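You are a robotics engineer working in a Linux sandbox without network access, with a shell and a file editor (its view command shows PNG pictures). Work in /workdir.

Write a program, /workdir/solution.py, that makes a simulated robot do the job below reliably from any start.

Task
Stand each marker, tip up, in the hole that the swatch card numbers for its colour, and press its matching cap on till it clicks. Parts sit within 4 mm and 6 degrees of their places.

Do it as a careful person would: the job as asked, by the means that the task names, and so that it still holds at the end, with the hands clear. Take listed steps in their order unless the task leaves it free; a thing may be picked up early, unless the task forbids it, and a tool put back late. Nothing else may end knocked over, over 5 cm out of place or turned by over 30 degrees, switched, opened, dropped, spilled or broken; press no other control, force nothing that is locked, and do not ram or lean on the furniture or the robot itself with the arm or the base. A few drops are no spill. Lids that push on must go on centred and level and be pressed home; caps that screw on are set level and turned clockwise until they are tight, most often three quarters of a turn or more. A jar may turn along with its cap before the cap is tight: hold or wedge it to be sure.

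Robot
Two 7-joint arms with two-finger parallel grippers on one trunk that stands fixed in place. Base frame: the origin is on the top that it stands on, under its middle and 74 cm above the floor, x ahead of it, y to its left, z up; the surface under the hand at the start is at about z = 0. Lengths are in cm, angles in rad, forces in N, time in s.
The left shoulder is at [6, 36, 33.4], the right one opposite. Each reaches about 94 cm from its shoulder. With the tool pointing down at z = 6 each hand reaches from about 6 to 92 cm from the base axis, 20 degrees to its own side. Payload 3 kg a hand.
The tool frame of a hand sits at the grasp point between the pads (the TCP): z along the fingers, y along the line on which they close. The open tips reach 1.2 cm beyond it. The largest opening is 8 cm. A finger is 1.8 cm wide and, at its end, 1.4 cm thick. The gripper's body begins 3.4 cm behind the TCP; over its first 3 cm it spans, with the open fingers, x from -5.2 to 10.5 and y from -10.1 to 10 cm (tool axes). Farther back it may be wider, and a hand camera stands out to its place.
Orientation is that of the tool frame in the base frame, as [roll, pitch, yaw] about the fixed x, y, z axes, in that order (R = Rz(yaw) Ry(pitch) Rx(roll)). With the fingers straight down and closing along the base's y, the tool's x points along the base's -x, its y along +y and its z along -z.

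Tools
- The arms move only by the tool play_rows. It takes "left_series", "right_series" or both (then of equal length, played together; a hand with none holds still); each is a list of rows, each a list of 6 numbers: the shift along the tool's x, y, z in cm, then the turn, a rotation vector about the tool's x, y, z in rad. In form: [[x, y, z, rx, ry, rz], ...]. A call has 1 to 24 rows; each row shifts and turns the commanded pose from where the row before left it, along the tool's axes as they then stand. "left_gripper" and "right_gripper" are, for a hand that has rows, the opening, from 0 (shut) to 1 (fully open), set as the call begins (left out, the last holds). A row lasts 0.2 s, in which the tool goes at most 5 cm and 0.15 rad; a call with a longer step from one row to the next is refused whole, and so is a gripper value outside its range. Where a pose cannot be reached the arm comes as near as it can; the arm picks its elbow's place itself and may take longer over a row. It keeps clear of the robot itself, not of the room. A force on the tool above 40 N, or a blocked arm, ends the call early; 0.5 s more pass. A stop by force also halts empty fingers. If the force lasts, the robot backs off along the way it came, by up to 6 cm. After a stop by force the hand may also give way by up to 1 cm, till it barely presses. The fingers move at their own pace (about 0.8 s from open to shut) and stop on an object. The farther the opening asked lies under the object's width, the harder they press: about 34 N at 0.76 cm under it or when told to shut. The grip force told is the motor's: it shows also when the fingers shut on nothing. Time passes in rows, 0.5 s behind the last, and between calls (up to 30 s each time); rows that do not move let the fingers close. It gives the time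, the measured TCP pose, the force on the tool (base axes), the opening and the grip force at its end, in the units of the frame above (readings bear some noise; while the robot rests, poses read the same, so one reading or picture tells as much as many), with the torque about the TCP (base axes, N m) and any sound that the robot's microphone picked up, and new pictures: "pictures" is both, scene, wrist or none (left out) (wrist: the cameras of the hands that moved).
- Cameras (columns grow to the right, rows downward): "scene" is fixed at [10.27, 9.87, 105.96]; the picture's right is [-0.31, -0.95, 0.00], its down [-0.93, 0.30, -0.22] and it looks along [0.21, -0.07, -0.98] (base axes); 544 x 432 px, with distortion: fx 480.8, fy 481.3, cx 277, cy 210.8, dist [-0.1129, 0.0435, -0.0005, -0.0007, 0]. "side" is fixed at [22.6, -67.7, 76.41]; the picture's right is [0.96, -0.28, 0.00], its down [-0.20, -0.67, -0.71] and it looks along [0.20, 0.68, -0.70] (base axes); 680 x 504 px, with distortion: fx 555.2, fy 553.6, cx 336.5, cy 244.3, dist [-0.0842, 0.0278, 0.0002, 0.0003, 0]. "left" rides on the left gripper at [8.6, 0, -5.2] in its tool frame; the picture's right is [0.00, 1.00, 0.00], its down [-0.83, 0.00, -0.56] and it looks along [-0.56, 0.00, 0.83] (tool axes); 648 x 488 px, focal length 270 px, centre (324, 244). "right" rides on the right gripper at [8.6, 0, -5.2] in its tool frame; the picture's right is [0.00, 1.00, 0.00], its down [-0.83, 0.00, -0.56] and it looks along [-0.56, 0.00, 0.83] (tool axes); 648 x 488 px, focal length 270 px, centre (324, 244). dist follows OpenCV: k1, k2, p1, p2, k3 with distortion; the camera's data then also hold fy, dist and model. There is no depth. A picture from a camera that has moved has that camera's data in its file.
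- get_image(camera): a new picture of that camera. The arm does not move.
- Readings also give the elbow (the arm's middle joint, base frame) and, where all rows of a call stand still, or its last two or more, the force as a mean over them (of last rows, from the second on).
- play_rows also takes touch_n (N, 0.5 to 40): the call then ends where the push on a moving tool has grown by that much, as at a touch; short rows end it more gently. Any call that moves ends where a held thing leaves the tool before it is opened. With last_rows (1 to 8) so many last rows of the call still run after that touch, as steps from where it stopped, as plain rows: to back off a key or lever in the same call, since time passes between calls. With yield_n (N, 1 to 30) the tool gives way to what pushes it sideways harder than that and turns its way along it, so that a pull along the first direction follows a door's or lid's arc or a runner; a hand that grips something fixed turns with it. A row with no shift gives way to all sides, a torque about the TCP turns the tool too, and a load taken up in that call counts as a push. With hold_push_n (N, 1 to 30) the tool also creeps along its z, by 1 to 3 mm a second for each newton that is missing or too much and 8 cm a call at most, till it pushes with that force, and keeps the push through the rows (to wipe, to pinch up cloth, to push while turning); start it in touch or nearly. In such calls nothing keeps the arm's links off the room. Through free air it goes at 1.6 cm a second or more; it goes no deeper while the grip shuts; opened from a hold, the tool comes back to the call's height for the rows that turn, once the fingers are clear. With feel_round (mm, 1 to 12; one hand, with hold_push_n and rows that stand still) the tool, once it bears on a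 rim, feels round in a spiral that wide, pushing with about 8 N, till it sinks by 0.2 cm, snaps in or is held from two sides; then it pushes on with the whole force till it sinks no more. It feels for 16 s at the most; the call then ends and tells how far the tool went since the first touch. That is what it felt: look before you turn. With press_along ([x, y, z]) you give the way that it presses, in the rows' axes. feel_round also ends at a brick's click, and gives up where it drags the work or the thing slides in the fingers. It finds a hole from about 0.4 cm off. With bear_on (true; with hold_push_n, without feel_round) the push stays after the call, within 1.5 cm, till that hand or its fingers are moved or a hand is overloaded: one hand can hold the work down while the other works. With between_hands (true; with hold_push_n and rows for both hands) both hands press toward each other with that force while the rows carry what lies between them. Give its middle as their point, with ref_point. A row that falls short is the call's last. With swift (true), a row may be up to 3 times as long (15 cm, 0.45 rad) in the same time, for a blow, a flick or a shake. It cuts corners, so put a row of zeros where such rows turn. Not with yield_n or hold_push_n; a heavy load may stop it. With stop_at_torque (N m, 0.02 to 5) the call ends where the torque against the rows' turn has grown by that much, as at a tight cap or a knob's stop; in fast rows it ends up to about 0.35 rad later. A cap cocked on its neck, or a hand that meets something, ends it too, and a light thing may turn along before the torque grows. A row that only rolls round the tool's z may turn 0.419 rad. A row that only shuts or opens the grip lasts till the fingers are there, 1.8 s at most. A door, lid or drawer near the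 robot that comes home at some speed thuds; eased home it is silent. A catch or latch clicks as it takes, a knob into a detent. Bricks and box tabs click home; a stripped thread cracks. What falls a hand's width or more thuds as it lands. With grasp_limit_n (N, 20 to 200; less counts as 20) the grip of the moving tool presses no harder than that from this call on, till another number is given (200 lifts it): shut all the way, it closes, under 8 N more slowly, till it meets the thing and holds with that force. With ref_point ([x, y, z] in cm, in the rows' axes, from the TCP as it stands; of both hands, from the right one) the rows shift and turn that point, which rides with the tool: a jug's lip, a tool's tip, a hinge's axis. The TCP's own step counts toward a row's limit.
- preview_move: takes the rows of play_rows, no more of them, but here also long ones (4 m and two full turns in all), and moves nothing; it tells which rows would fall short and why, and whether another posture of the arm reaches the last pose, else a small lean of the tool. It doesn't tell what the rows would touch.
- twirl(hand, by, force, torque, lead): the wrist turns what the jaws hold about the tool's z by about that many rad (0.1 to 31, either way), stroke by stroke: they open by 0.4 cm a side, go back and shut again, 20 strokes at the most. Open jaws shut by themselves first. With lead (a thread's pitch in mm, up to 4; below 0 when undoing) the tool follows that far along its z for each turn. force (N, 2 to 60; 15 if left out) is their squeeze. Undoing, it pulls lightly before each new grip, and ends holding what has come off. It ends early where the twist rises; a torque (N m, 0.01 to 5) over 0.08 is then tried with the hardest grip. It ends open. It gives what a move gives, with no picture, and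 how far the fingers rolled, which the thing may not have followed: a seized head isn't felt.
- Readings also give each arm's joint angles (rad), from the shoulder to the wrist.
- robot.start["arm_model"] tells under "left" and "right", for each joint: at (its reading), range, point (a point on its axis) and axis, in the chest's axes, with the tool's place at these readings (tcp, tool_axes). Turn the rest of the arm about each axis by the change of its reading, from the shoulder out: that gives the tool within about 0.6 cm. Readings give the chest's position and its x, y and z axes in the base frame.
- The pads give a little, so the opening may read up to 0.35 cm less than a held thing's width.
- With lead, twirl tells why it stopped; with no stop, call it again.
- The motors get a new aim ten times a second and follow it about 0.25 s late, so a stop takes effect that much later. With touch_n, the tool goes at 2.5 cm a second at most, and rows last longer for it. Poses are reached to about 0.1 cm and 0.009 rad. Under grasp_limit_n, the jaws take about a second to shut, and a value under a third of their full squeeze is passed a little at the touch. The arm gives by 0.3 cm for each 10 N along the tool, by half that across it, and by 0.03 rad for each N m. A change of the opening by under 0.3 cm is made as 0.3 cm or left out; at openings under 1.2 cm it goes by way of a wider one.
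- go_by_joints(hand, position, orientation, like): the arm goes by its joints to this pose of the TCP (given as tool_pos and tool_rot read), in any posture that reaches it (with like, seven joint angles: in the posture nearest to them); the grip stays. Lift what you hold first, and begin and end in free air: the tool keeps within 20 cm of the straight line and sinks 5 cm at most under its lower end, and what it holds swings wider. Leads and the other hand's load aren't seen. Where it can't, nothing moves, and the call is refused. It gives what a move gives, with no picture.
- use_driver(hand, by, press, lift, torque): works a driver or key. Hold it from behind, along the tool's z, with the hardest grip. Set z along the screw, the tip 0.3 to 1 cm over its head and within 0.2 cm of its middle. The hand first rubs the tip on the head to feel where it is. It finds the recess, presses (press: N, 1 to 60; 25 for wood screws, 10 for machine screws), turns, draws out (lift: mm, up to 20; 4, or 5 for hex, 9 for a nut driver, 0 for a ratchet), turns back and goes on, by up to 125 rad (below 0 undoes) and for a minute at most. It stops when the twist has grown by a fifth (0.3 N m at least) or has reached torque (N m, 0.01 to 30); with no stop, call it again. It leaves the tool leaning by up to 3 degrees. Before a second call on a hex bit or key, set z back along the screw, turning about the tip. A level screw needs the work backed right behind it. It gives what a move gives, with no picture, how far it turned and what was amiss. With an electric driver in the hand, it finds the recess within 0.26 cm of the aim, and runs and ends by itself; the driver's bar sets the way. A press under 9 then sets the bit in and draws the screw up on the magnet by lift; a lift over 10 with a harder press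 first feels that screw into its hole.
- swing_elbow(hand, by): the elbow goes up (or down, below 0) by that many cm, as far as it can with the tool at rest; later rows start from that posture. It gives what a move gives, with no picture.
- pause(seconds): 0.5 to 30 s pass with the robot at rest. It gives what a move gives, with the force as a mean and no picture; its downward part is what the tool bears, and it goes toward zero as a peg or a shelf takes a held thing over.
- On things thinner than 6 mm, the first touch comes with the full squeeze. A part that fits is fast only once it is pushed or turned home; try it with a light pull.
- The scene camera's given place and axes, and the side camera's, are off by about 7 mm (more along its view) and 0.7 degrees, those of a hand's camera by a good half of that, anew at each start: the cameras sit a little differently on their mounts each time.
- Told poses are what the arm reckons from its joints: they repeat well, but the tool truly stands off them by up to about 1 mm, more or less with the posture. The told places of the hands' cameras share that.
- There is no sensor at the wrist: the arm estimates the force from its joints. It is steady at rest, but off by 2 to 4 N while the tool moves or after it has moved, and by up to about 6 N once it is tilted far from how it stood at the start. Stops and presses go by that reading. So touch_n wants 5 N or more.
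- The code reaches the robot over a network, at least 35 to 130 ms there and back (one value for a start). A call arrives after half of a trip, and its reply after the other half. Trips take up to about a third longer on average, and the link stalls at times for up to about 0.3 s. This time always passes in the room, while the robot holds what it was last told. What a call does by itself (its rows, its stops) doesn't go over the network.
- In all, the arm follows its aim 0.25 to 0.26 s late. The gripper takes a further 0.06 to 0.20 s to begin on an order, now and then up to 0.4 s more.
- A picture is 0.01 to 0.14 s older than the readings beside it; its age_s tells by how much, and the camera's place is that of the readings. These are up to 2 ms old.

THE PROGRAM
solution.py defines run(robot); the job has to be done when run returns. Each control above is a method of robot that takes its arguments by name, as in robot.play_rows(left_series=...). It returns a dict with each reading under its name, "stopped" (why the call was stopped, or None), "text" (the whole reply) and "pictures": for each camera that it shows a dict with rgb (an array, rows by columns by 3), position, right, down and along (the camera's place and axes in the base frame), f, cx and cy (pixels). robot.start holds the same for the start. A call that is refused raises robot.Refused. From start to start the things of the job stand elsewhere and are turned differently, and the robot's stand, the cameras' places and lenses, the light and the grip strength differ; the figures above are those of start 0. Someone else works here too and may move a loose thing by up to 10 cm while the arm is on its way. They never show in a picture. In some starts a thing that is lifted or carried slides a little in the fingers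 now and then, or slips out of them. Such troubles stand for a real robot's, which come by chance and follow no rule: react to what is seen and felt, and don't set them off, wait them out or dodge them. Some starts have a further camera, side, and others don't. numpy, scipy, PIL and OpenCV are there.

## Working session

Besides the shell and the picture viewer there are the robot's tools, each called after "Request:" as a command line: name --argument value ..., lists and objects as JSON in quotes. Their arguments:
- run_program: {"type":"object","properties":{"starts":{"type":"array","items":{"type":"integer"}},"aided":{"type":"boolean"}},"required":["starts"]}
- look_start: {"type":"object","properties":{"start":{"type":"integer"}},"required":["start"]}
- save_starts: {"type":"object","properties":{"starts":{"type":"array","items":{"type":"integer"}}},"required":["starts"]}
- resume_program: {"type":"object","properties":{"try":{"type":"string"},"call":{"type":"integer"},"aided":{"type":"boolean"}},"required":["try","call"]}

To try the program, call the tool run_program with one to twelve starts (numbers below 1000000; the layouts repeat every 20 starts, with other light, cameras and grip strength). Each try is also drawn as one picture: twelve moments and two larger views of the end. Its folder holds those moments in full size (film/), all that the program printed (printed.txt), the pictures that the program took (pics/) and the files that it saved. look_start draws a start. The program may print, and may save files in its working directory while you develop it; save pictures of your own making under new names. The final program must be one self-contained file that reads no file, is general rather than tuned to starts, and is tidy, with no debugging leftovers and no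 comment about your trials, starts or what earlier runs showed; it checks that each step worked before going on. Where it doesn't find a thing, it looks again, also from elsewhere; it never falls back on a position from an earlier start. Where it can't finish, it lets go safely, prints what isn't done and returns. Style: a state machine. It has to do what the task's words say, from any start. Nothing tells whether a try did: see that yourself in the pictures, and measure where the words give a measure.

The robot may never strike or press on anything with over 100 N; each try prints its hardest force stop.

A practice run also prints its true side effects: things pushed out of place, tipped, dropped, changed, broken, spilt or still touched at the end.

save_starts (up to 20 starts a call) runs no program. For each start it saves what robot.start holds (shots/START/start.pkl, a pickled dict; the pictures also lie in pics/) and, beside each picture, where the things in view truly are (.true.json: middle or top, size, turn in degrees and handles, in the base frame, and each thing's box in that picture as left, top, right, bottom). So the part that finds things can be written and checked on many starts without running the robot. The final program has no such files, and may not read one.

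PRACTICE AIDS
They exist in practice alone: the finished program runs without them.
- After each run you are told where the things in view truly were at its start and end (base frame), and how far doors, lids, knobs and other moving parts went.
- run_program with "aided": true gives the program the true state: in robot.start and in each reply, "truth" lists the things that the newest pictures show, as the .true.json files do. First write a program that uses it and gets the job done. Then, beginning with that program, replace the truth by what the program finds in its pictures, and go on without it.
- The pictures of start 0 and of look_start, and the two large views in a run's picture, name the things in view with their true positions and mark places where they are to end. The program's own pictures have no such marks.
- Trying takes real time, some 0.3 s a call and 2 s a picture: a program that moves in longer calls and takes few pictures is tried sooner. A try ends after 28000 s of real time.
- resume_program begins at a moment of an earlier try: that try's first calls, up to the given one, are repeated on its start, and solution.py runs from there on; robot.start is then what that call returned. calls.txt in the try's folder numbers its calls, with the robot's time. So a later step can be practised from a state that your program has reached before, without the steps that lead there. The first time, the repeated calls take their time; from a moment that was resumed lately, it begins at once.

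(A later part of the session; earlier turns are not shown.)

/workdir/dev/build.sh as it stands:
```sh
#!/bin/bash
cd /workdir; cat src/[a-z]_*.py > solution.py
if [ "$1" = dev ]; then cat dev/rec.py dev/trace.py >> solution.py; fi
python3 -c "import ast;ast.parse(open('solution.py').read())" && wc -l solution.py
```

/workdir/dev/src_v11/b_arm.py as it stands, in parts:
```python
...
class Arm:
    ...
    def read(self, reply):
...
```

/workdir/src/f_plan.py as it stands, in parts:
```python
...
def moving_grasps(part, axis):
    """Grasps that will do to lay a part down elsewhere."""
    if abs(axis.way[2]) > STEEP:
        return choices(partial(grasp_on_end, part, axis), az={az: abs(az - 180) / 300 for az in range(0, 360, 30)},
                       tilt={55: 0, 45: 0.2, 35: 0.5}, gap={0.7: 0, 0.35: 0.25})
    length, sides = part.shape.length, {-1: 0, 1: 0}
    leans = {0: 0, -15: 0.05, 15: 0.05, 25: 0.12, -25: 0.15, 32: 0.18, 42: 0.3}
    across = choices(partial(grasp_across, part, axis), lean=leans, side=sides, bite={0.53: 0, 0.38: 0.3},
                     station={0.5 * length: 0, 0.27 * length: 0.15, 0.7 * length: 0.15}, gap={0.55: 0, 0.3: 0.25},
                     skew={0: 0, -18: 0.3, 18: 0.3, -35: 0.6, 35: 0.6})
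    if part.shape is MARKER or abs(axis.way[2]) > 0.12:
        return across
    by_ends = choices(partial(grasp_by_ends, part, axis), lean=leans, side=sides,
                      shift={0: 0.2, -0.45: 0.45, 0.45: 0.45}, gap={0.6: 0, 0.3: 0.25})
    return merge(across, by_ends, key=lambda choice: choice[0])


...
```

```bash
cd /workdir && cat src/e_scene.py && sed -n 1,80p src/d_parts.py
```

```text
# ---------------------------------------------------------------- the swatch card

Card = namedtuple("Card", "colours holes middle right up half_width half_height")


def balance_colours(views, holes):
    """Set each camera's gains so that the mat beyond the block looks grey."""
    mat = plane_grid(holes.mean(axis=0) + [12, 0, -BLOCK_HEIGHT], 4, 12, 0.4).reshape(-1, 3)
    for arm in dict.fromkeys(view.arm for view in views):
        seen = [sample(view.raw, view.project(mat[view.shows(mat)])) for view in views if view.arm is arm]
        shares = np.concatenate(seen) + 1
        arm.gains = 1 / np.median(shares / shares.mean(axis=1, keepdims=True), axis=0)
    for view in views:
        view.calibrate()


def spot_swatches(view):
    """The solid squares of colour in a picture: (colour, middle pixel), or None unless there is one a hole."""
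    hue, saturation = hue_and_saturation(view.rgb)
    vivid = (saturation > 0.33) & ~(wooden(view.rgb) & (saturation < 0.6)) & (view.unblocked > 0)
    swatches = []
    for rows, columns in blobs(cv2.morphologyEx(vivid.astype(np.uint8), cv2.MORPH_OPEN, np.ones((19, 19))), 600):
        pixels = np.column_stack([columns, rows]).astype(np.float32)
        sides = cv2.minAreaRect(pixels)[1]
        if len(pixels) > 0.8 * np.prod(sides) and max(sides) < 1.6 * min(sides):
            colour = hue_and_saturation(np.median(view.rgb[rows, columns], axis=0))
            swatches.append((Colour(*map(float, colour)), pixels.mean(axis=0)))
    return swatches if len(swatches) == HOLE_COUNT else None


def meeting_point(eyes, rays):
    across = np.eye(3) - rays[:, :, None] * rays[:, None, :]
    return np.linalg.solve(across.sum(axis=0), np.einsum("nij,nj->i", across, eyes))


def glyph(view, middle, down, right, half_height, half_width):
    """The tallest dark figure in an upright window, scaled to a set size and contrast; or None."""
    grid = plane_grid(middle, half_height, half_width, half_height / 40, down, right)
    if not view.shows(grid).all():
        return None
    light = view.colours(grid).max(axis=-1)
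    paper, ink = np.quantile(light, [0.7, 0.03])
    dark = ramp(light, paper, ink)
    figures = blobs(dark > 0.5, 60)
    if ink > 0.75 * paper or not figures:
        return None
    rows, columns = max(figures, key=lambda figure: np.ptp(figure[0]))
    scale = 32 / (np.ptp(rows) + 1)
    column = (columns.min() + columns.max()) / 2
    figure = np.zeros(dark.shape, np.uint8)
    figure[rows, columns] = 1
    warp = np.array([[scale, 0, 16 - scale * column], [0, scale, 4 - scale * rows.min()]])
    patch = cv2.warpAffine(dark * cv2.dilate(figure, disc(2)), warp, (32, 40))
    patch = cv2.GaussianBlur(patch, (0, 0), 1.0).ravel()
    return unit(patch - patch.mean())


def hole_glyphs(views, holes):
    """The number written beside each hole, on the side that it is read from; or None."""
    along = unit(holes[HOLE_COUNT // 2 - 1] - holes[0])
    down = np.cross(along, UP) * np.sign(np.cross(along, UP) @ -holes[0])
    glyphs = []
    for hole in holes:
        middle = hole + 1.95 * down
        sharpest = sorted(views, key=lambda view: np.linalg.norm(view.eye - hole) / view.steepness(hole))[:4]
        seen = [glyph(view, middle, down, np.cross(UP, down), 1.1, 0.9) for view in sharpest]
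        seen = [g for g in seen if g is not None]
        if not seen:
            return None
        glyphs.append(unit(np.mean(seen, axis=0)))
    return np.array(glyphs)


def read_card(card_views, views, holes):
    """Each swatch's colour and the hole that bears the same number, and where the card stands; or None."""
    sightings = [(view, spot_swatches(view)) for view in card_views]
    sightings = [(view, swatches) for view, swatches in sightings if swatches]
    numbers = hole_glyphs(views, holes)
    if len(sightings) < 2 or numbers is None:
        return None
    colours, middles = [], []
    for colour, _ in sightings[0][1]:
        same = [min(swatches, key=lambda s: abs(hue_gap(s[0].hue, colour.hue))) for _, swatches in sightings]
        rays = np.array([view.rays(pixel) for (view, _), (_, pixel) in zip(sightings, same)])
        middles.append(meeting_point(np.array([view.eye for view, _ in sightings]), rays))
        colours.append(Colour(colour.hue + np.mean([hue_gap(c.hue, colour.hue) for c, _ in same]),
                              np.mean([c.saturation for c, _ in same])))
    middles = np.array(middles)
    middle = middles.mean(axis=0)
    normal = np.linalg.svd(middles - middle)[2][2]
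    normal *= np.sign(normal @ (card_views[0].eye - middle))
    right = unit(np.cross(UP, normal))
    up = np.cross(normal, right)
    gaps = np.linalg.norm(middles[:, None] - middles, axis=-1)
    pitch = gaps[gaps > 0].min()
    fit = np.zeros((HOLE_COUNT, HOLE_COUNT))
    for (view, _), (i, swatch) in product(sightings, enumerate(middles)):
        number = glyph(view, swatch - 0.42 * pitch * right, -up, right, 0.32 * pitch, 0.16 * pitch)
        if number is not None:
            fit[i] += numbers @ number / len(sightings)
    swatch_order, hole_order = linear_sum_assignment(-fit)
    if np.abs((middles - middle) @ normal).max() > 1 or fit[swatch_order, hole_order].min() < 0.4:
        return None
    return Card(colours, hole_order, middle - 0.15 * pitch * right, right, up,
                np.abs((middles - middle) @ right).max() + 0.65 * pitch, np.abs((middles - middle) @ up).max() + pitch)


def on_card(card, view, points):
    """Which of these points the view sees against the card, or would see behind it."""
    normal, rays = np.cross(card.right, card.up), points - view.eye
    reach = ((card.middle - view.eye) @ normal) / np.minimum(rays @ normal, -1e-6)
    hits = view.eye + rays * reach[..., None] - card.middle
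    return (np.abs(hits @ card.right) < card.half_width) & (np.abs(hits @ card.up) < card.half_height) & (
        hits[..., 2] + card.middle[2] > 0)


# ---------------------------------------------------------------- the work place

PEG_HEIGHT = 1.3
RAIL_HEIGHT = 0.8
CLUTTER_HEIGHT = 6.0
ROOM_BESIDE_MAT = 27.0


def agreed(views, grid, is_so, is_not):
    """The points of a grid where some view finds colours that pass is_so, and none finds any that pass is_not."""
    some, none = np.zeros(grid.shape[:-1], bool), np.ones(grid.shape[:-1], bool)
    for view in views:
        seen, rgb = view.shows(grid) & (view.steepness(grid) > 0.55), view.colours(grid)
        some |= seen & is_so(rgb)
        none &= ~(seen & is_not(rgb))
    return (some & none).astype(np.uint8)


def columns(tops, floor, spacing):
    """Points that fill the space from these tops down to the floor."""
    levels = np.arange(0, tops[:, 2].max(initial=0) - floor, spacing)
    points = (tops[:, None] - levels[:, None] * UP).reshape(-1, 3)
    return points[points[:, 2] > floor]


class Workplace:
    """What stays where it is: table, mat, block, rails, pegs, card and whatever lies beside the mat."""

    def __init__(self, views, holes, card):
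        self.holes, self.card = holes, card
        self.middle = holes.mean(axis=0)
        self.mat_z = self.middle[2] - BLOCK_HEIGHT
        self.table_z = self.mat_z - MAT_THICKNESS
        along = unit(holes[HOLE_COUNT // 2 - 1] - holes[0])
        along *= np.sign(along[1])
        self.axes = np.array([np.cross(along, UP), along])
        self.mat = self.find_mat(views)
        self.block = self.find_block(views)
        self.points = np.zeros((0, 3))

    def level(self, z, cell):
        """A level grid over the whole work place."""
        return plane_grid(np.array([*(self.middle + 4 * self.axes[0])[:2], z]), 28, 58, cell, *self.axes)

    def rectangle(self, grid, mask):
        """The bounds, along the block's axes, of the patch that lies most about the block."""
        near = np.linalg.norm((grid - self.middle)[..., :2], axis=-1) < 14
        patch = max(blobs(mask, 1), key=lambda blob: near[blob].sum())
        return np.quantile(grid[patch] @ self.axes.T, [0.002, 0.998], axis=0)

    def find_mat(self, views):
        grid = self.level(self.mat_z, 0.25)
        votes = sum(view.shows(grid) * ~on_card(self.card, view, grid) * view.steepness(grid).clip(0) ** 4
                    * (neutral(view.colours(grid)) - 0.5) for view in views)
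        return self.rectangle(grid, cv2.morphologyEx((votes > 0).astype(np.uint8), cv2.MORPH_OPEN, disc(4)))

    def find_block(self, views):
        grid = self.level(self.middle[2], 0.2)
        wood = agreed(views, grid, wooden, lambda rgb: neutral(rgb) > 0.5) * (self.beyond(self.mat, grid) < -1.5)
        wood = cv2.morphologyEx(wood, cv2.MORPH_CLOSE, disc(2))
        return self.rectangle(grid, cv2.morphologyEx(wood, cv2.MORPH_OPEN, disc(4))) + [[-0.15], [0.15]]

    def beyond(self, bounds, points):
        """How far these points are outside a rectangle; below 0 inside."""
        spread = points @ self.axes.T
        return np.maximum(bounds[0] - spread, spread - bounds[1]).max(axis=-1)

    def floor(self, points):
        return np.where(self.beyond(self.mat, points) < 0.3, self.mat_z, self.table_z)

    def walls(self, points):
        """How far these points keep from where walls may be: behind the card and well beside the mat."""
        behind = (self.card.middle + self.card.half_height * self.card.up) @ self.axes[0] + 1.0
        return -self.beyond([[-np.inf, self.mat[0, 1] - ROOM_BESIDE_MAT], [behind, self.mat[1, 1] + ROOM_BESIDE_MAT]], points)

    def edge(self, bounds, z, spacing):
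        (x0, y0), (x1, y1) = bounds
        corners = np.array([(x0, y0), (x0, y1), (x1, y1), (x1, y0), (x0, y0)]) @ self.axes + z * UP
        return np.concatenate([np.linspace(a, b, int(np.linalg.norm(b - a) / spacing)) for a, b in zip(corners, corners[1:])])

    def map_fixtures(self, views, lying):
        """Gather points on all that a hand could run into, apart from the parts, whose points are given."""
        coarse = self.level(self.middle[2], 1.0)
        card = plane_grid(self.card.middle, self.card.half_height, self.card.half_width, 0.8, self.card.up, self.card.right)
        card = card.reshape(-1, 3) + 0.4 * np.cross(self.card.right, self.card.up)
        self.points = np.concatenate([
            self.edge(self.mat, self.mat_z - 0.1, 0.5), coarse[self.beyond(self.block, coarse) < 0],
            columns(self.edge(self.block, self.middle[2], 0.5), self.mat_z, 0.7), card[card[:, 2] > self.table_z],
            self.woodwork(views, lying), self.clutter(views)])

    def woodwork(self, views, lying):
        """The rails and pegs on the mat."""
        cell = 0.15
        grid = self.level(self.mat_z + 0.7, cell)
        wood = agreed(views, grid, wooden, lambda rgb: neutral(rgb) > 0.8)
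        wood &= (self.beyond(self.mat, grid) < -1.5) & (self.beyond(self.block, grid) > 0.2)
        covered = np.zeros_like(wood)
        cells = np.round((lying - grid[0, 0]) @ self.axes.T / cell).astype(int)
        covered[tuple(np.clip(cells, 0, np.array(wood.shape) - 1).T)] = 1
        wood &= 1 - cv2.dilate(covered, disc(2))
        wood = cv2.morphologyEx(wood, cv2.MORPH_OPEN, np.ones((2, 2)))
        wood = cv2.dilate(cv2.morphologyEx(wood, cv2.MORPH_CLOSE, np.ones((1, int(3.4 / cell) | 1))), disc(1))
        points = [np.zeros((0, 3))]
        for rows, cols in blobs(wood, 1):
            if max(np.ptp(rows), np.ptp(cols)) * cell < 1.6:
                ring = grid[rows, cols].mean(axis=0) + 0.42 * direction(np.arange(0, 360, 45.0))
                points.append(columns(ring + (PEG_HEIGHT - 0.7) * UP, self.mat_z, 0.45))
            else:
                keep = cols % 3 == 0
                points.append(grid[rows[keep], cols[keep]] + (RAIL_HEIGHT - 0.7) * UP)
        return np.concatenate(points)

    def clutter(self, views):
        """A mound over whatever covers the table beside the mat."""
        grid = self.level(self.table_z + 1.5, 0.5)
        other = agreed(views, grid, lambda rgb: ~wooden(rgb), wooden)
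        other = cv2.morphologyEx(other, cv2.MORPH_CLOSE, disc(2)) * (self.beyond(self.mat, grid) > 1.5)
        other &= ~on_card(self.card, views[0], grid)
        other = cv2.dilate(cv2.morphologyEx(other, cv2.MORPH_OPEN, disc(3)), disc(1))
        rise = np.minimum(0.5 * cv2.distanceTransform(other, cv2.DIST_L2, 3), CLUTTER_HEIGHT - 1.5)
        return (grid + rise[..., None] * UP)[::2, ::2][other[::2, ::2] > 0]

# ---------------------------------------------------------------- markers and caps in pictures

class Colour(namedtuple("Colour", "hue saturation")):
    def match(self, rgb, spread=8.5):
        """From 0 to 1: how well these pixels fit the colour."""
        hue, saturation = hue_and_saturation(rgb)
        near = np.exp(-(hue_gap(hue, self.hue) / spread) ** 4)
        return near * ramp(saturation, 0.4 * self.saturation, 0.68 * self.saturation)

    def as_seen(self, rgb):
        """The colour as these pixels of a part show it, since shade tints it."""
        own = rgb[self.match(rgb, 26) > 0.5]
        if len(own) < 3:
            return self
        hue, saturation = hue_and_saturation(own)
        return Colour(self.hue + np.median(hue_gap(hue, self.hue)), np.median(saturation))


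def neutral(rgb):
    return 1 - ramp(hue_and_saturation(rgb)[1], 0.14, 0.28)


class Axis(namedtuple("Axis", "end way")):
    """Where a part is: the end that goes down (a marker's tail, a cap's mouth) and the way to its other end."""

    def at(self, station):
        return self.end + np.asarray(station)[..., None] * self.way

    def in_frame(self, pos, rot):
        return Axis((self.end - pos) @ rot, self.way @ rot)

    def from_frame(self, pos, rot):
        return Axis(pos + rot @ self.end, rot @ self.way)


# sides: (station, radius, kind of edge, section) along the outline.  rims: (station, radius, kind, +1 where it
# faces the far end).  skin, white, around: (station, sideways) of spots that show its colour, are white, are off it.
Shape = namedtuple("Shape", "name length radius profile sides rims skin white around anchor turn_step")
PAINT, WHITE, STEP = range(3)
SECTIONS = 3


def marker_shape(hidden=0.0):
    """A marker, without what lies below the hidden station."""
    profile = np.array([(0, 0.45), (0.2, 0.58), (2.95, 0.58), (3.0, 0.66), (10.7, 0.66), (10.75, 0.48), (12.1, 0.48),
                        (12.95, 0.32), (13.0, 0.24), (14.3, 0.04)])
    stations = [*np.arange(0.4, 2.8, 0.3), *np.arange(3.4, 10.5, 0.7), *np.arange(11.0, 12.9, 0.3), 13.25, 13.5, 13.75]
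    sides = [(s, np.interp(s, *profile.T), PAINT, np.searchsorted((3, 10.7), s)) for s in stations]
    rims = [(0.0, 0.45, PAINT, -1), (2.97, 0.6, STEP, -1), (10.72, 0.6, STEP, 1), (12.95, 0.29, STEP, 1)]
    skin = [*product((0.4, 1.0, 1.7, 2.4), (-0.35, 0, 0.35)), *product((11.1, 11.7, 12.3), (-0.2, 0.2)), (12.7, 0)]
    around = [*product((0.5, 2, 4, 7, 10), (-1.15, 1.15)), *product((13.2, 13.7), (-0.65, 0.65)),
              *product((-0.5, -0.9, 14.8), (-0.3, 0.3))]
    sides, rims, skin, around = ([spot for spot in spots if not hidden or spot[0] > hidden] for spots in (sides, rims, skin, around))
    return Shape("marker", 14.3, 0.62, profile, np.array(sides), rims, np.array(skin), None, np.array(around), 1.5, 3.0)


def cap_shape():
    profile = np.array([(0, 0.7), (4.6, 0.7)])
    sides = [(s, 0.7, WHITE, 0) for s in np.arange(0.25, 1.6, 0.25)] + [(s, 0.7, PAINT, 1) for s in np.arange(2.1, 4.4, 0.25)]
    rims = [(0.0, 0.69, WHITE, -1), (1.8, 0.7, PAINT, -1), (4.57, 0.55, PAINT, 1)]
    skin = [*product((2.2, 2.7, 3.2, 3.7, 4.2), (-0.4, 0, 0.4))]
    white = [*product((0.4, 0.9, 1.4), (-0.35, 0, 0.35))]
    around = [*product((2.2, 3.2, 4.2), (-1.15, 1.15)), *product((5.15, 5.5), (-0.3, 0.3))]
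    return Shape("cap", 4.6, 0.7, profile, np.array(sides), rims, np.array(skin), np.array(white), np.array(around), 3.2, 10.0)


MARKER, MARKER_IN_HOLE, CAP = marker_shape(), marker_shape(HOLE_DEPTH + 1), cap_shape()


def look_at(view, spots, ends, ways):
    """The colours at these spots of a shape, for each of its axes, and which of them the view shows."""
    ends, ways = np.atleast_2d(ends), np.atleast_2d(ways)
    sideways = unit(np.cross(ways, view.eye - ends))
    uv = view.project(ends[:, None] + spots[:, :1] * ways[:, None] + spots[:, 1:] * sideways[:, None])
    return sample(view.rgb, uv), sample(view.unblocked, uv)


def likeness(view, shape, colour, ends, ways):
    """From 0 to 1 for each of these axes: how much the picture looks as if the part were there."""
```

```bash
cd /workdir && export OMP_NUM_THREADS=1 && cp -r src dev/src_v12b && python3 - <<'E'
p='src/f_plan.py'; s=open(p).read()
s=s.replace("leans = {0: 0, -15: 0.05, 15: 0.05, 25: 0.12, -25: 0.15, 32: 0.18, 42: 0.3}","leans = {0: 0, -15: 0.05, 15: 0.05, 25: 0.12, -25: 0.15, 32: 0.18, 42: 0.3, 48: 0.45}")
s=s.replace("shift={0: 0.2, -0.45: 0.45, 0.45: 0.45}, gap={0.6: 0, 0.3: 0.25})","shift={0: 0.2, -0.45: 0.45, 0.45: 0.45, -0.75: 0.9, 0.75: 0.9}, gap={0.6: 0, 0.3: 0.25})")
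open(p,'w').write(s)
E
dev/build.sh; (timeout 560 python3 dev/p6.py c 1 130 > dev/p6_c1.txt 2>&1 & timeout 560 python3 dev/p6.py c 2 130 > dev/p6_c2.txt 2>&1; wait; cat dev/p6_c1.txt dev/p6_c2.txt)
```

```text
1986 solution.py
2 violet turn 1 J [27. -1.] off [  0. -12.] head -11 ['NOGRASP'] 4s
18 orange turn 1 J [27. -1.] off [-1. 15.] head 101 ['NOGRASP'] 4s
10 yellow turn 3 J [ 27. -11.] off [  6. -15.] head -159 ['relay', 'noroute', 'ok'] 8s
4 pink turn 1 J [27. -1.] off [  1. -12.] head -176 ['NOGRASP'] 3s
c 0.9692307692307692 130
8 blue turn 3 J [27. -1.] off [ 7. -3.] head -67 ['NOGRASP'] 3s
11 pink turn 1 J [32. -1.] off [ 5. 17.] head 40 ['NOGRASP'] 3s
9 orange turn 1 J [27. -1.] off [-3. 13.] head -29 ['NOGRASP'] 2s
10 teal turn 3 J [ 27. -11.] off [ 1. 12.] head -166 ['NOGRASP'] 4s
c 0.9692307692307692 130
```

```bash
cd /workdir && dev/build.sh && (python3 -m pyflakes solution.py 2>&1 || true) && python3 - <<'E'
import ast,re,collections
src=open('/workdir/solution.py').read(); t=ast.parse(src)
names=set()
for n in ast.walk(t):
    if isinstance(n,(ast.FunctionDef,ast.ClassDef)): names.add(n.name)
for n in t.body:
    if isinstance(n,ast.Assign):
        for x in ast.walk(n.targets[0]):
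            if isinstance(x,ast.Name): names.add(x.id)
    if isinstance(n,(ast.Import,ast.ImportFrom)):
        for a in n.names: names.add(a.asname or a.name)
for n in ast.walk(t):
    if isinstance(n,ast.Attribute) and isinstance(n.ctx,ast.Store): names.add(n.attr)
for n in sorted(names):
    c=len(re.findall(r'\b'+n+r'\b',src))
    if c<2: print('once',n)
print(max(len(l) for l in src.splitlines()), sum(len(l)>130 for l in src.splitlines()))
print([l for l in src.splitlines() if 'print(' in l or 'open(' in l or 'truth' in l])
E
cat src/c_view.py; sed -n 80,220p src/d_parts.py
```

```text
1986 solution.py
python3.13: No module named pyflakes
once approach
once carry
once confirm
once lay_down
once pick
once press
once recover
once review
once search
once survey
once tamp
134 2
['            print("Not done: the block and the swatch card could not be made out.")', '                print(f"Not done: the {part.shape.name} of hue {part.colour.hue:.0f} degrees is not in its place.")']

# ---------------------------------------------------------------- pictures

def box_corners(low, high):
    return np.array(list(product(*zip(low, high))), float)


def finger_boxes(opening):
    """One finger as boxes (low and high corner) in the tool frame, from tip to root."""
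    half = opening / 2
    return [((-0.9, half, -0.8), (0.9, half + 1.45, 1.2)),
            ((-0.95, half + 0.2, -1.6), (0.95, half + 2.1, -0.8)),
            ((-1.05, half + 0.6, -3.4), (1.05, half + 2.7, -1.6))]


def sample(image, uv):
    """The image, interpolated at these pixel places."""
    flat = np.asarray(uv, np.float32).reshape(-1, 2)
    rows = np.resize(flat, (len(flat) // 1024 + 1, 1024, 2))
    values = cv2.remap(image, rows, None, cv2.INTER_LINEAR, borderMode=cv2.BORDER_REPLICATE)
    return values.reshape(-1, *image.shape[2:])[:len(flat)].reshape(*uv.shape[:-1], *image.shape[2:])


def plane_grid(centre, half_u, half_v, cell, u=(1, 0, 0), v=(0, 1, 0)):
    """Points of a rectangle round centre; rows run along u, columns along v."""
    a = np.arange(-round(half_u / cell), round(half_u / cell) + 1) * cell
    b = np.arange(-round(half_v / cell), round(half_v / cell) + 1) * cell
    return centre + a[:, None, None] * np.asarray(u) + b[None, :, None] * np.asarray(v)


def blobs(mask, least):
    """The pixel indices of each connected patch of the mask that has so many pixels."""
    count, labels, stats, _ = cv2.connectedComponentsWithStats(mask.astype(np.uint8))
    return [np.nonzero(labels == i) for i in range(1, count) if stats[i, cv2.CC_STAT_AREA] >= least]


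def disc(radius):
    size = 2 * int(round(radius)) + 1
    return cv2.getStructuringElement(cv2.MORPH_ELLIPSE, (size, size))


class View:
    """A picture from a hand camera, with the place that it was taken from."""

    def __init__(self, arm):
        picture = arm.picture()
        self.arm = arm
        self.raw = cv2.GaussianBlur(np.asarray(picture["rgb"], np.float32), (0, 0), 0.6)
        self.told_eye = np.array(picture["position"], float)
        axes = np.column_stack([picture["right"], picture["down"], picture["along"]])
        self.told_rot = Rotation.from_matrix(axes).as_matrix()
        self.focal = picture["f"]
        self.middle = np.array([picture["cx"], picture["cy"]]) - 0.5
        self.tool_pos, self.tool_rot, self.opening = arm.pos, arm.rot, arm.width
        self.calibrate()

    def place(self, mount):
        self.eye = self.told_eye + self.told_rot @ mount[:3]
        self.rot = self.told_rot @ Rotation.from_rotvec(mount[3:]).as_matrix()

    def calibrate(self):
        """Apply what is known of the camera by now."""
        self.place(self.arm.mount)
        self.rgb = self.raw * self.arm.gains.astype(np.float32)
        fingers = np.zeros(self.raw.shape[:2], np.uint8)
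        for (low, high), side in product(finger_boxes(self.opening), (1, -1)):
            corners = self.tool_pos + (box_corners(low, high) * [1, side, 1]) @ self.tool_rot.T
            cv2.fillConvexPoly(fingers, cv2.convexHull(self.project(corners).astype(np.int32)), 1)
        fingers[-26:] = 1
        self.unblocked = 1 - cv2.dilate(fingers, disc(3)).astype(np.float32)
        self.unblocked[:2] = self.unblocked[:, :2] = self.unblocked[:, -2:] = 0

    def project(self, points):
        local = (points - self.eye) @ self.rot
        return self.middle + self.focal * local[..., :2] / np.maximum(local[..., 2:], 0.05)

    def rays(self, uv):
        flat = (uv - self.middle) / self.focal
        return unit(np.concatenate([flat, np.ones_like(flat[..., :1])], axis=-1) @ self.rot.T)

    def at_height(self, uv, z):
        rays = self.rays(uv)
        return self.eye + rays * (z - self.eye[2]) / np.minimum(rays[..., 2:], -1e-3)

    def shows(self, points):
        """Which of these points are in the picture and not behind the fingers."""
        return sample(self.unblocked, self.project(points)) > 0.99

    def colours(self, points):
        return sample(self.rgb, self.project(points))

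    def steepness(self, points):
        """The sine of the angle at which the camera looks down on these points."""
        return -unit(points - self.eye)[..., 2]


def hue_and_saturation(rgb):
    """Hue in degrees, and saturation from 0 to 1."""
    red, green, blue = np.moveaxis(rgb, -1, 0)
    hue = np.degrees(np.arctan2(np.sqrt(3) * (green - blue), 2 * red - green - blue)) % 360
    top = rgb.max(axis=-1)
    return hue, (top - rgb.min(axis=-1)) / (top + 4)


def hue_gap(a, b):
    return (a - b + 180) % 360 - 180


def ramp(value, low, high):
    return np.clip((value - low) / (high - low), 0, 1)


def wooden(rgb):
    hue, saturation = hue_and_saturation(rgb)
    return (np.abs(hue_gap(hue, 35)) < 9) & (saturation > 0.17)


# ---------------------------------------------------------------- the block's holes

HOLE_COUNT = 8
HOLE_RADIUS = 0.72
HOLE_DEPTH = 3.6
BLOCK_HEIGHT = 4.2
MAT_THICKNESS = 1.1


def hole_response(view, grid, cell):
    """How much each point of a level grid looks like the middle of a dark hole in a light top."""
    red = view.colours(grid)[..., 0]
    radius = HOLE_RADIUS / cell
    core = cv2.dilate(red, disc(0.62 * radius))
    ring = disc(1.6 * radius).astype(np.float32)
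    ring -= cv2.copyMakeBorder(disc(1.2 * radius), *[(len(ring) - len(disc(1.2 * radius))) // 2] * 4, cv2.BORDER_CONSTANT)
    rim = cv2.filter2D(red, -1, ring / ring.sum())
    return np.clip(1 - core / (rim + 1), 0, 1) * view.shows(grid)


def find_holes(view):
    """The holes' rough places, in an order of rows, from a view of the whole work place; or None."""
    cell, top = 0.1, BLOCK_HEIGHT + MAT_THICKNESS
    grid = plane_grid(np.array([view.eye[0] - 8, view.eye[1], top]), 26, 36, cell)
    response = cv2.GaussianBlur(hole_response(view, grid, cell), (0, 0), 1.5)
    hue, saturation = hue_and_saturation(view.colours(grid))
    warm = (np.abs(hue_gap(hue, 35)) < 20) & (saturation > 0.22)
    response *= cv2.blur(warm.astype(np.float32), (33, 33)) > 0.7
    peaks = (response == cv2.dilate(response, disc(2.5 / cell))) & (response > 0.15)
    points, strength = grid[peaks], response[peaks]
    points = points[np.argsort(-strength)[:HOLE_COUNT + 3]]
    for middle in points:
        group = points[np.linalg.norm(points - middle, axis=1) < 12][:HOLE_COUNT]
        if len(group) < HOLE_COUNT:
            continue
        spread = group - group.mean(axis=0)
        along, across = np.linalg.svd(spread)[2][:2]
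        rows = np.argsort(spread @ across).reshape(2, -1)
        if np.ptp((spread @ across)[rows], axis=1).max() < 0.8:
            return np.concatenate([group[row[np.argsort(spread[row] @ along)]] for row in rows])
    return None


def spot_holes(view, holes, reach=1.0):
    """Where the picture shows holes that are expected within reach of these places: {index: pixel}."""
    cell = 0.08
    seen = [i for i, hole in enumerate(holes)
            if view.steepness(hole) > 0.35 and view.shows(plane_grid(hole, 1, 1, 1)).all()]
    if not seen:
        return {}
    edge = int(1.3 / cell)
    grids = [plane_grid(holes[i], reach + 1.3, reach + 1.3, cell) for i in seen]
    total = sum(hole_response(view, grid, cell) for grid in grids)[edge:-edge, edge:-edge]
    best = np.unravel_index(cv2.GaussianBlur(total, (0, 0), 1.5).argmax(), total.shape)
    spokes, radii = direction(np.arange(0, 360, 10.0)), np.arange(0.3, 1.15, 0.025)
    found = {}
    for i, grid in zip(seen, grids):
        centre = grid[best[0] + edge, best[1] + edge]
        for _ in range(3):
            red = view.colours(centre + spokes[:, None] * radii[:, None])[..., 0]
            rise = cv2.GaussianBlur(np.gradient(red, axis=1), (0, 0), sigmaX=2.0, sigmaY=0.1)
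            rim, weights = radii[rise.argmax(axis=1)], np.ones(len(spokes))
            terms = np.column_stack([spokes[:, :2], weights])
            for _ in range(5):
                fit = np.linalg.lstsq(terms * weights[:, None], rim * weights, rcond=None)[0]
                misfit = np.abs(terms @ fit - rim)
                weights = 1 / (1 + (misfit / 0.05) ** 2)
            centre = centre + [fit[0], fit[1], 0]
        dark = np.median(red[:, :6]) < 0.75 * np.median(red[:, -6:])
        if dark and abs(fit[2] - HOLE_RADIUS) < 0.14 and np.quantile(misfit, 0.75) < 0.06:
            found[i] = view.project(centre)
    return found


def calibrate_cameras(views, holes):
    """Fit the cameras' mounts and the holes' places to all views. The holes, or None if they disagree."""
    arms = list(dict.fromkeys(view.arm for view in views))
    likely = np.tile([0.5, 0.5, 0.8, 0.01, 0.01, 0.01], len(arms))

    def unpack(x):
        for arm, mount in zip(arms, x[:len(likely)].reshape(-1, 6)):
            arm.mount = mount
        for view in views:
            view.place(view.arm.mount)
        return np.column_stack([x[len(likely):-1].reshape(-1, 2), np.full(len(holes), x[-1])])

    def errors(x):
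        points = unpack(x)
        misses = [view.project(points[list(spots)]) - list(spots.values())
                  for view, spots in zip(views, sightings) if spots]
        return np.concatenate([np.concatenate(misses).ravel(), 0.5 * x[:len(likely)] / likely])

    for reach in (1.2, 0.4):
        sightings = [spot_holes(view, holes, reach) for view in views]
        if any(sum(len(s) >= 4 for v, s in zip(views, sightings) if v.arm is arm) < 3 for arm in arms):
            return None
        start = np.concatenate([*(arm.mount for arm in arms), holes[:, :2].ravel(), holes[:1, 2]])
        fit = least_squares(errors, start, loss="soft_l1", x_scale="jac")
        holes = unpack(fit.x)
    return holes if np.median(np.abs(fit.fun)) < 0.8 else None

    """From 0 to 1 for each of these axes: how much the picture looks as if the part were there."""
    def mean(values, seen, unseen):
        return ((values * seen).sum(axis=1) + 0.2 * unseen * (1 - seen).sum(axis=1)) / (0.8 * seen + 0.2).sum(axis=1)

    skin, skin_seen = look_at(view, shape.skin, ends, ways)
    around, around_seen = look_at(view, shape.around, ends, ways)
    score = mean(colour.match(skin), skin_seen, 0) * (1 - mean(colour.match(around), around_seen, 0.3)) ** 2
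    if shape.white is not None:
        white, white_seen = look_at(view, shape.white, ends, ways)
        shade = np.median(skin.min(axis=-1), axis=1)[:, None] + 15
        bright = ramp(white.mean(axis=-1), shade, 1.35 * np.maximum(shade, np.median(around.mean(axis=-1), axis=1)[:, None]))
        score *= 0.1 + 0.9 * mean(neutral(white) * (0.4 + 0.6 * bright), white_seen, 0)
    return score


def search_picture(view, shape, colour, grid):
    """The best guess at a lying part whose coloured end is at one of these points: (likeness, axis)."""
    seeds = grid[(colour.match(view.colours(grid)) > 0.5) & view.shows(grid)]
    if not len(seeds):
        return 0.0, None
    seeds = seeds[::1 + len(seeds) // 400]
    ways = np.tile(direction(np.arange(0, 360, shape.turn_step)), (len(seeds), 1))
    ends = np.repeat(seeds, len(ways) // len(seeds), axis=0) - shape.anchor * ways
    scores = likeness(view, shape, colour, ends, ways)
    best = scores.argmax()
    return scores[best], Axis(ends[best], ways[best])


def outline(view, shape, axis):
    """The edges that a part shows: stations, offsets from its axis, kinds, sections and outward normals in the picture."""
    to_eye = view.eye - axis.end
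    eye_station = to_eye @ axis.way
    facing = to_eye - eye_station * axis.way
    distance, facing = max(np.linalg.norm(facing), 1.0), unit(facing)
    beside = np.cross(axis.way, facing)
    edges = []
    for (station, radius, kind, section), side in product(shape.sides, (1, -1)):
        lean = radius / distance
        offset = radius * (lean * facing + side * np.sqrt(1 - lean ** 2) * beside)
        edges.append((station, offset, kind, int(section), axis.way, side * beside))
    for (station, radius, kind, faces), angle in product(shape.rims, np.radians([-45, -22, 0, 22, 45])):
        end_on = kind == PAINT and min(station, shape.length - station) < 0.2 and (eye_station - station) * faces > 0
        front = -facing if end_on else facing
        offset = radius * (np.cos(angle) * front + np.sin(angle) * beside)
        edges.append((station, offset, kind, -1, np.cos(angle) * beside - np.sin(angle) * front, faces * axis.way))
    stations, offsets, kinds, sections, tangents, outwards = map(np.array, zip(*edges))
    points = axis.at(stations) + offsets
    uv = view.project(points)
    normals = unit(view.project(points + 0.01 * tangents) - uv)[:, ::-1] * [1, -1]
    normals *= np.sign(((view.project(points + 0.01 * outwards) - uv) * normals).sum(axis=1))[:, None]
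    seen = view.shows(points)
    return stations[seen], offsets[seen], kinds[seen], sections[seen], normals[seen]


def palette(view, shape, colour, axis):
    """A part's colour in this view, and the brightness of its white band."""
    skin, seen = look_at(view, shape.skin, *axis)
    white = 255.0 if shape.white is None else np.quantile(look_at(view, shape.white, *axis)[0].mean(axis=-1), 0.6)
    return colour.as_seen(skin[seen > 0.5]), white + 1


def trace_edges(view, colour, white, uv, normals, kinds, reach):
    """Look along each normal for the edge that belongs there: its place and a weight from 0 to 1."""
    steps = np.arange(-reach - 4, reach + 4.1, 0.5)
    line = uv[:, None] + steps[:, None] * normals[:, None]
    along = normals[:, None, ::-1] * [1, -1]
    rgb = sum(sample(view.rgb, line + k * along) for k in (-1.2, 0, 1.2)) / 3
    tone = np.sqrt(rgb + 4)
    change = np.linalg.norm(tone[:, 2:] - tone[:, :-2], axis=-1)[:, 7:-7]
    light = rgb.mean(axis=-1) / white
    band = (1 - ramp(hue_and_saturation(rgb)[1], 0.22, 0.36)) * ramp(light, 0.5, 0.7) * ramp(light, 1.7, 1.4)
    own = np.where((kinds == WHITE)[:, None], band, colour.match(rgb, 11))
    own = cv2.blur(own.astype(np.float32), (5, 1))
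    inside, outside = np.maximum(own[:, 3:-13], own[:, :-16]), own[:, 13:-3]
    jump = np.abs(np.log((light[:, :-16] + 0.02) / (light[:, 16:] + 0.02)))
    gate = np.choose(kinds.astype(int)[:, None], [np.maximum(inside - outside, 0), inside, inside * ramp(jump, 0.95, 0.7)])
    score = change * gate * np.exp(-0.5 * (steps[8:-8] / (reach + 1)) ** 2)
    rows, best = np.arange(len(uv)), score[:, 1:-1].argmax(axis=1) + 1
    for _ in range(2):
        best = np.clip(best + np.argmax([change[rows, best + k] for k in (-1, 0, 1)], axis=0) - 1, 1, change.shape[1] - 2)
    before, peak, after = (change[rows, best + k] for k in (-1, 0, 1))
    fine = np.clip(0.5 * (after - before) / np.maximum(2 * peak - before - after, 1e-3), -0.5, 0.5)
    return uv + (steps[8:-8][best] + 0.5 * fine)[:, None] * normals, ramp(score.max(axis=1), 0.1, 0.6)


def fit_outline(views, shape, colour, axis, beliefs, doubt):
    """Fit a part's outline to the views, from a guess that is within doubt cm.

    A belief (station, way, value, tolerance) says where a point of its axis lies along some way.
    Gives the axis and the share of the outline that the pictures bear out.
    """
    support, extras = 0.0, 3 + SECTIONS
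    for share in (1.0, 0.6, 0.3, 0.12, 0.0, 0.0):
        traces = []
        for view in views:
            stations, offsets, kinds, sections, normals = outline(view, shape, axis)
            if len(stations) < 6:
                continue
            scale = view.focal / np.linalg.norm(axis.at(shape.length / 2) - view.eye)
            uv, reach = view.project(axis.at(stations) + offsets), np.ceil(2 + share * doubt * scale)
            found, weights = trace_edges(view, *palette(view, shape, colour, axis), uv, normals, kinds, reach)
            # Each view may sit a little off, and blur, facets and gleams make its edges look a little wide or narrow.
            biases = np.column_stack([normals, kinds != STEP, sections[:, None] == np.arange(SECTIONS)])
            biases *= [*[0.04 * scale if len(views) > 1 else 0.01] * 2, 0.35, *[0.04 * scale] * SECTIONS]
            traces.append((view, stations, offsets, normals, found, biases, weights, kinds))
        if not traces:
            return axis, 0.0
        start = axis
        swings = np.linalg.svd(start.way[None])[2][1:]

        def moved(x):
            return Axis(start.end + x[:3], unit(start.way + x[3:5] @ swings / shape.length))

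        def errors(x):
            trial = moved(x)
            misses = [((view.project(trial.at(stations) + offsets) - found) * normals).sum(axis=1) + biases @ extra
                      for (view, stations, offsets, normals, found, biases, *_), extra in zip(traces, x[5:].reshape(-1, extras))]
            doubts = [(trial.at(station) @ way - value) / tolerance for station, way, value, tolerance in beliefs]
            return np.concatenate([*misses, x[:5] / 20, x[5:], doubts])

        x = np.zeros(5 + extras * len(traces))
        strength, kinds = (np.concatenate([trace[i] for trace in traces]) for i in (6, 7))
        error, count = errors(x), len(strength)
        slopes = np.array([errors(x + step) - error for step in 1e-3 * np.eye(len(x))]).T / 1e-3
        for spread in np.geomspace(1.5 * reach - 2, 0.8, 8):
            weights = np.ones(len(error))
            weights[:count] = np.sqrt(strength) / (1 + (error[:count] / spread) ** 2) / 0.9
            x -= np.linalg.lstsq(slopes * weights[:, None], error * weights, rcond=None)[0]
            error = errors(x)
        axis = moved(x)
        borne_out = np.minimum(2 * strength, 1) * (np.abs(error[:count]) < 1.3)
        support = float(np.average(borne_out, weights=np.where(kinds == STEP, 0.3, 1)))
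    return axis, support
```

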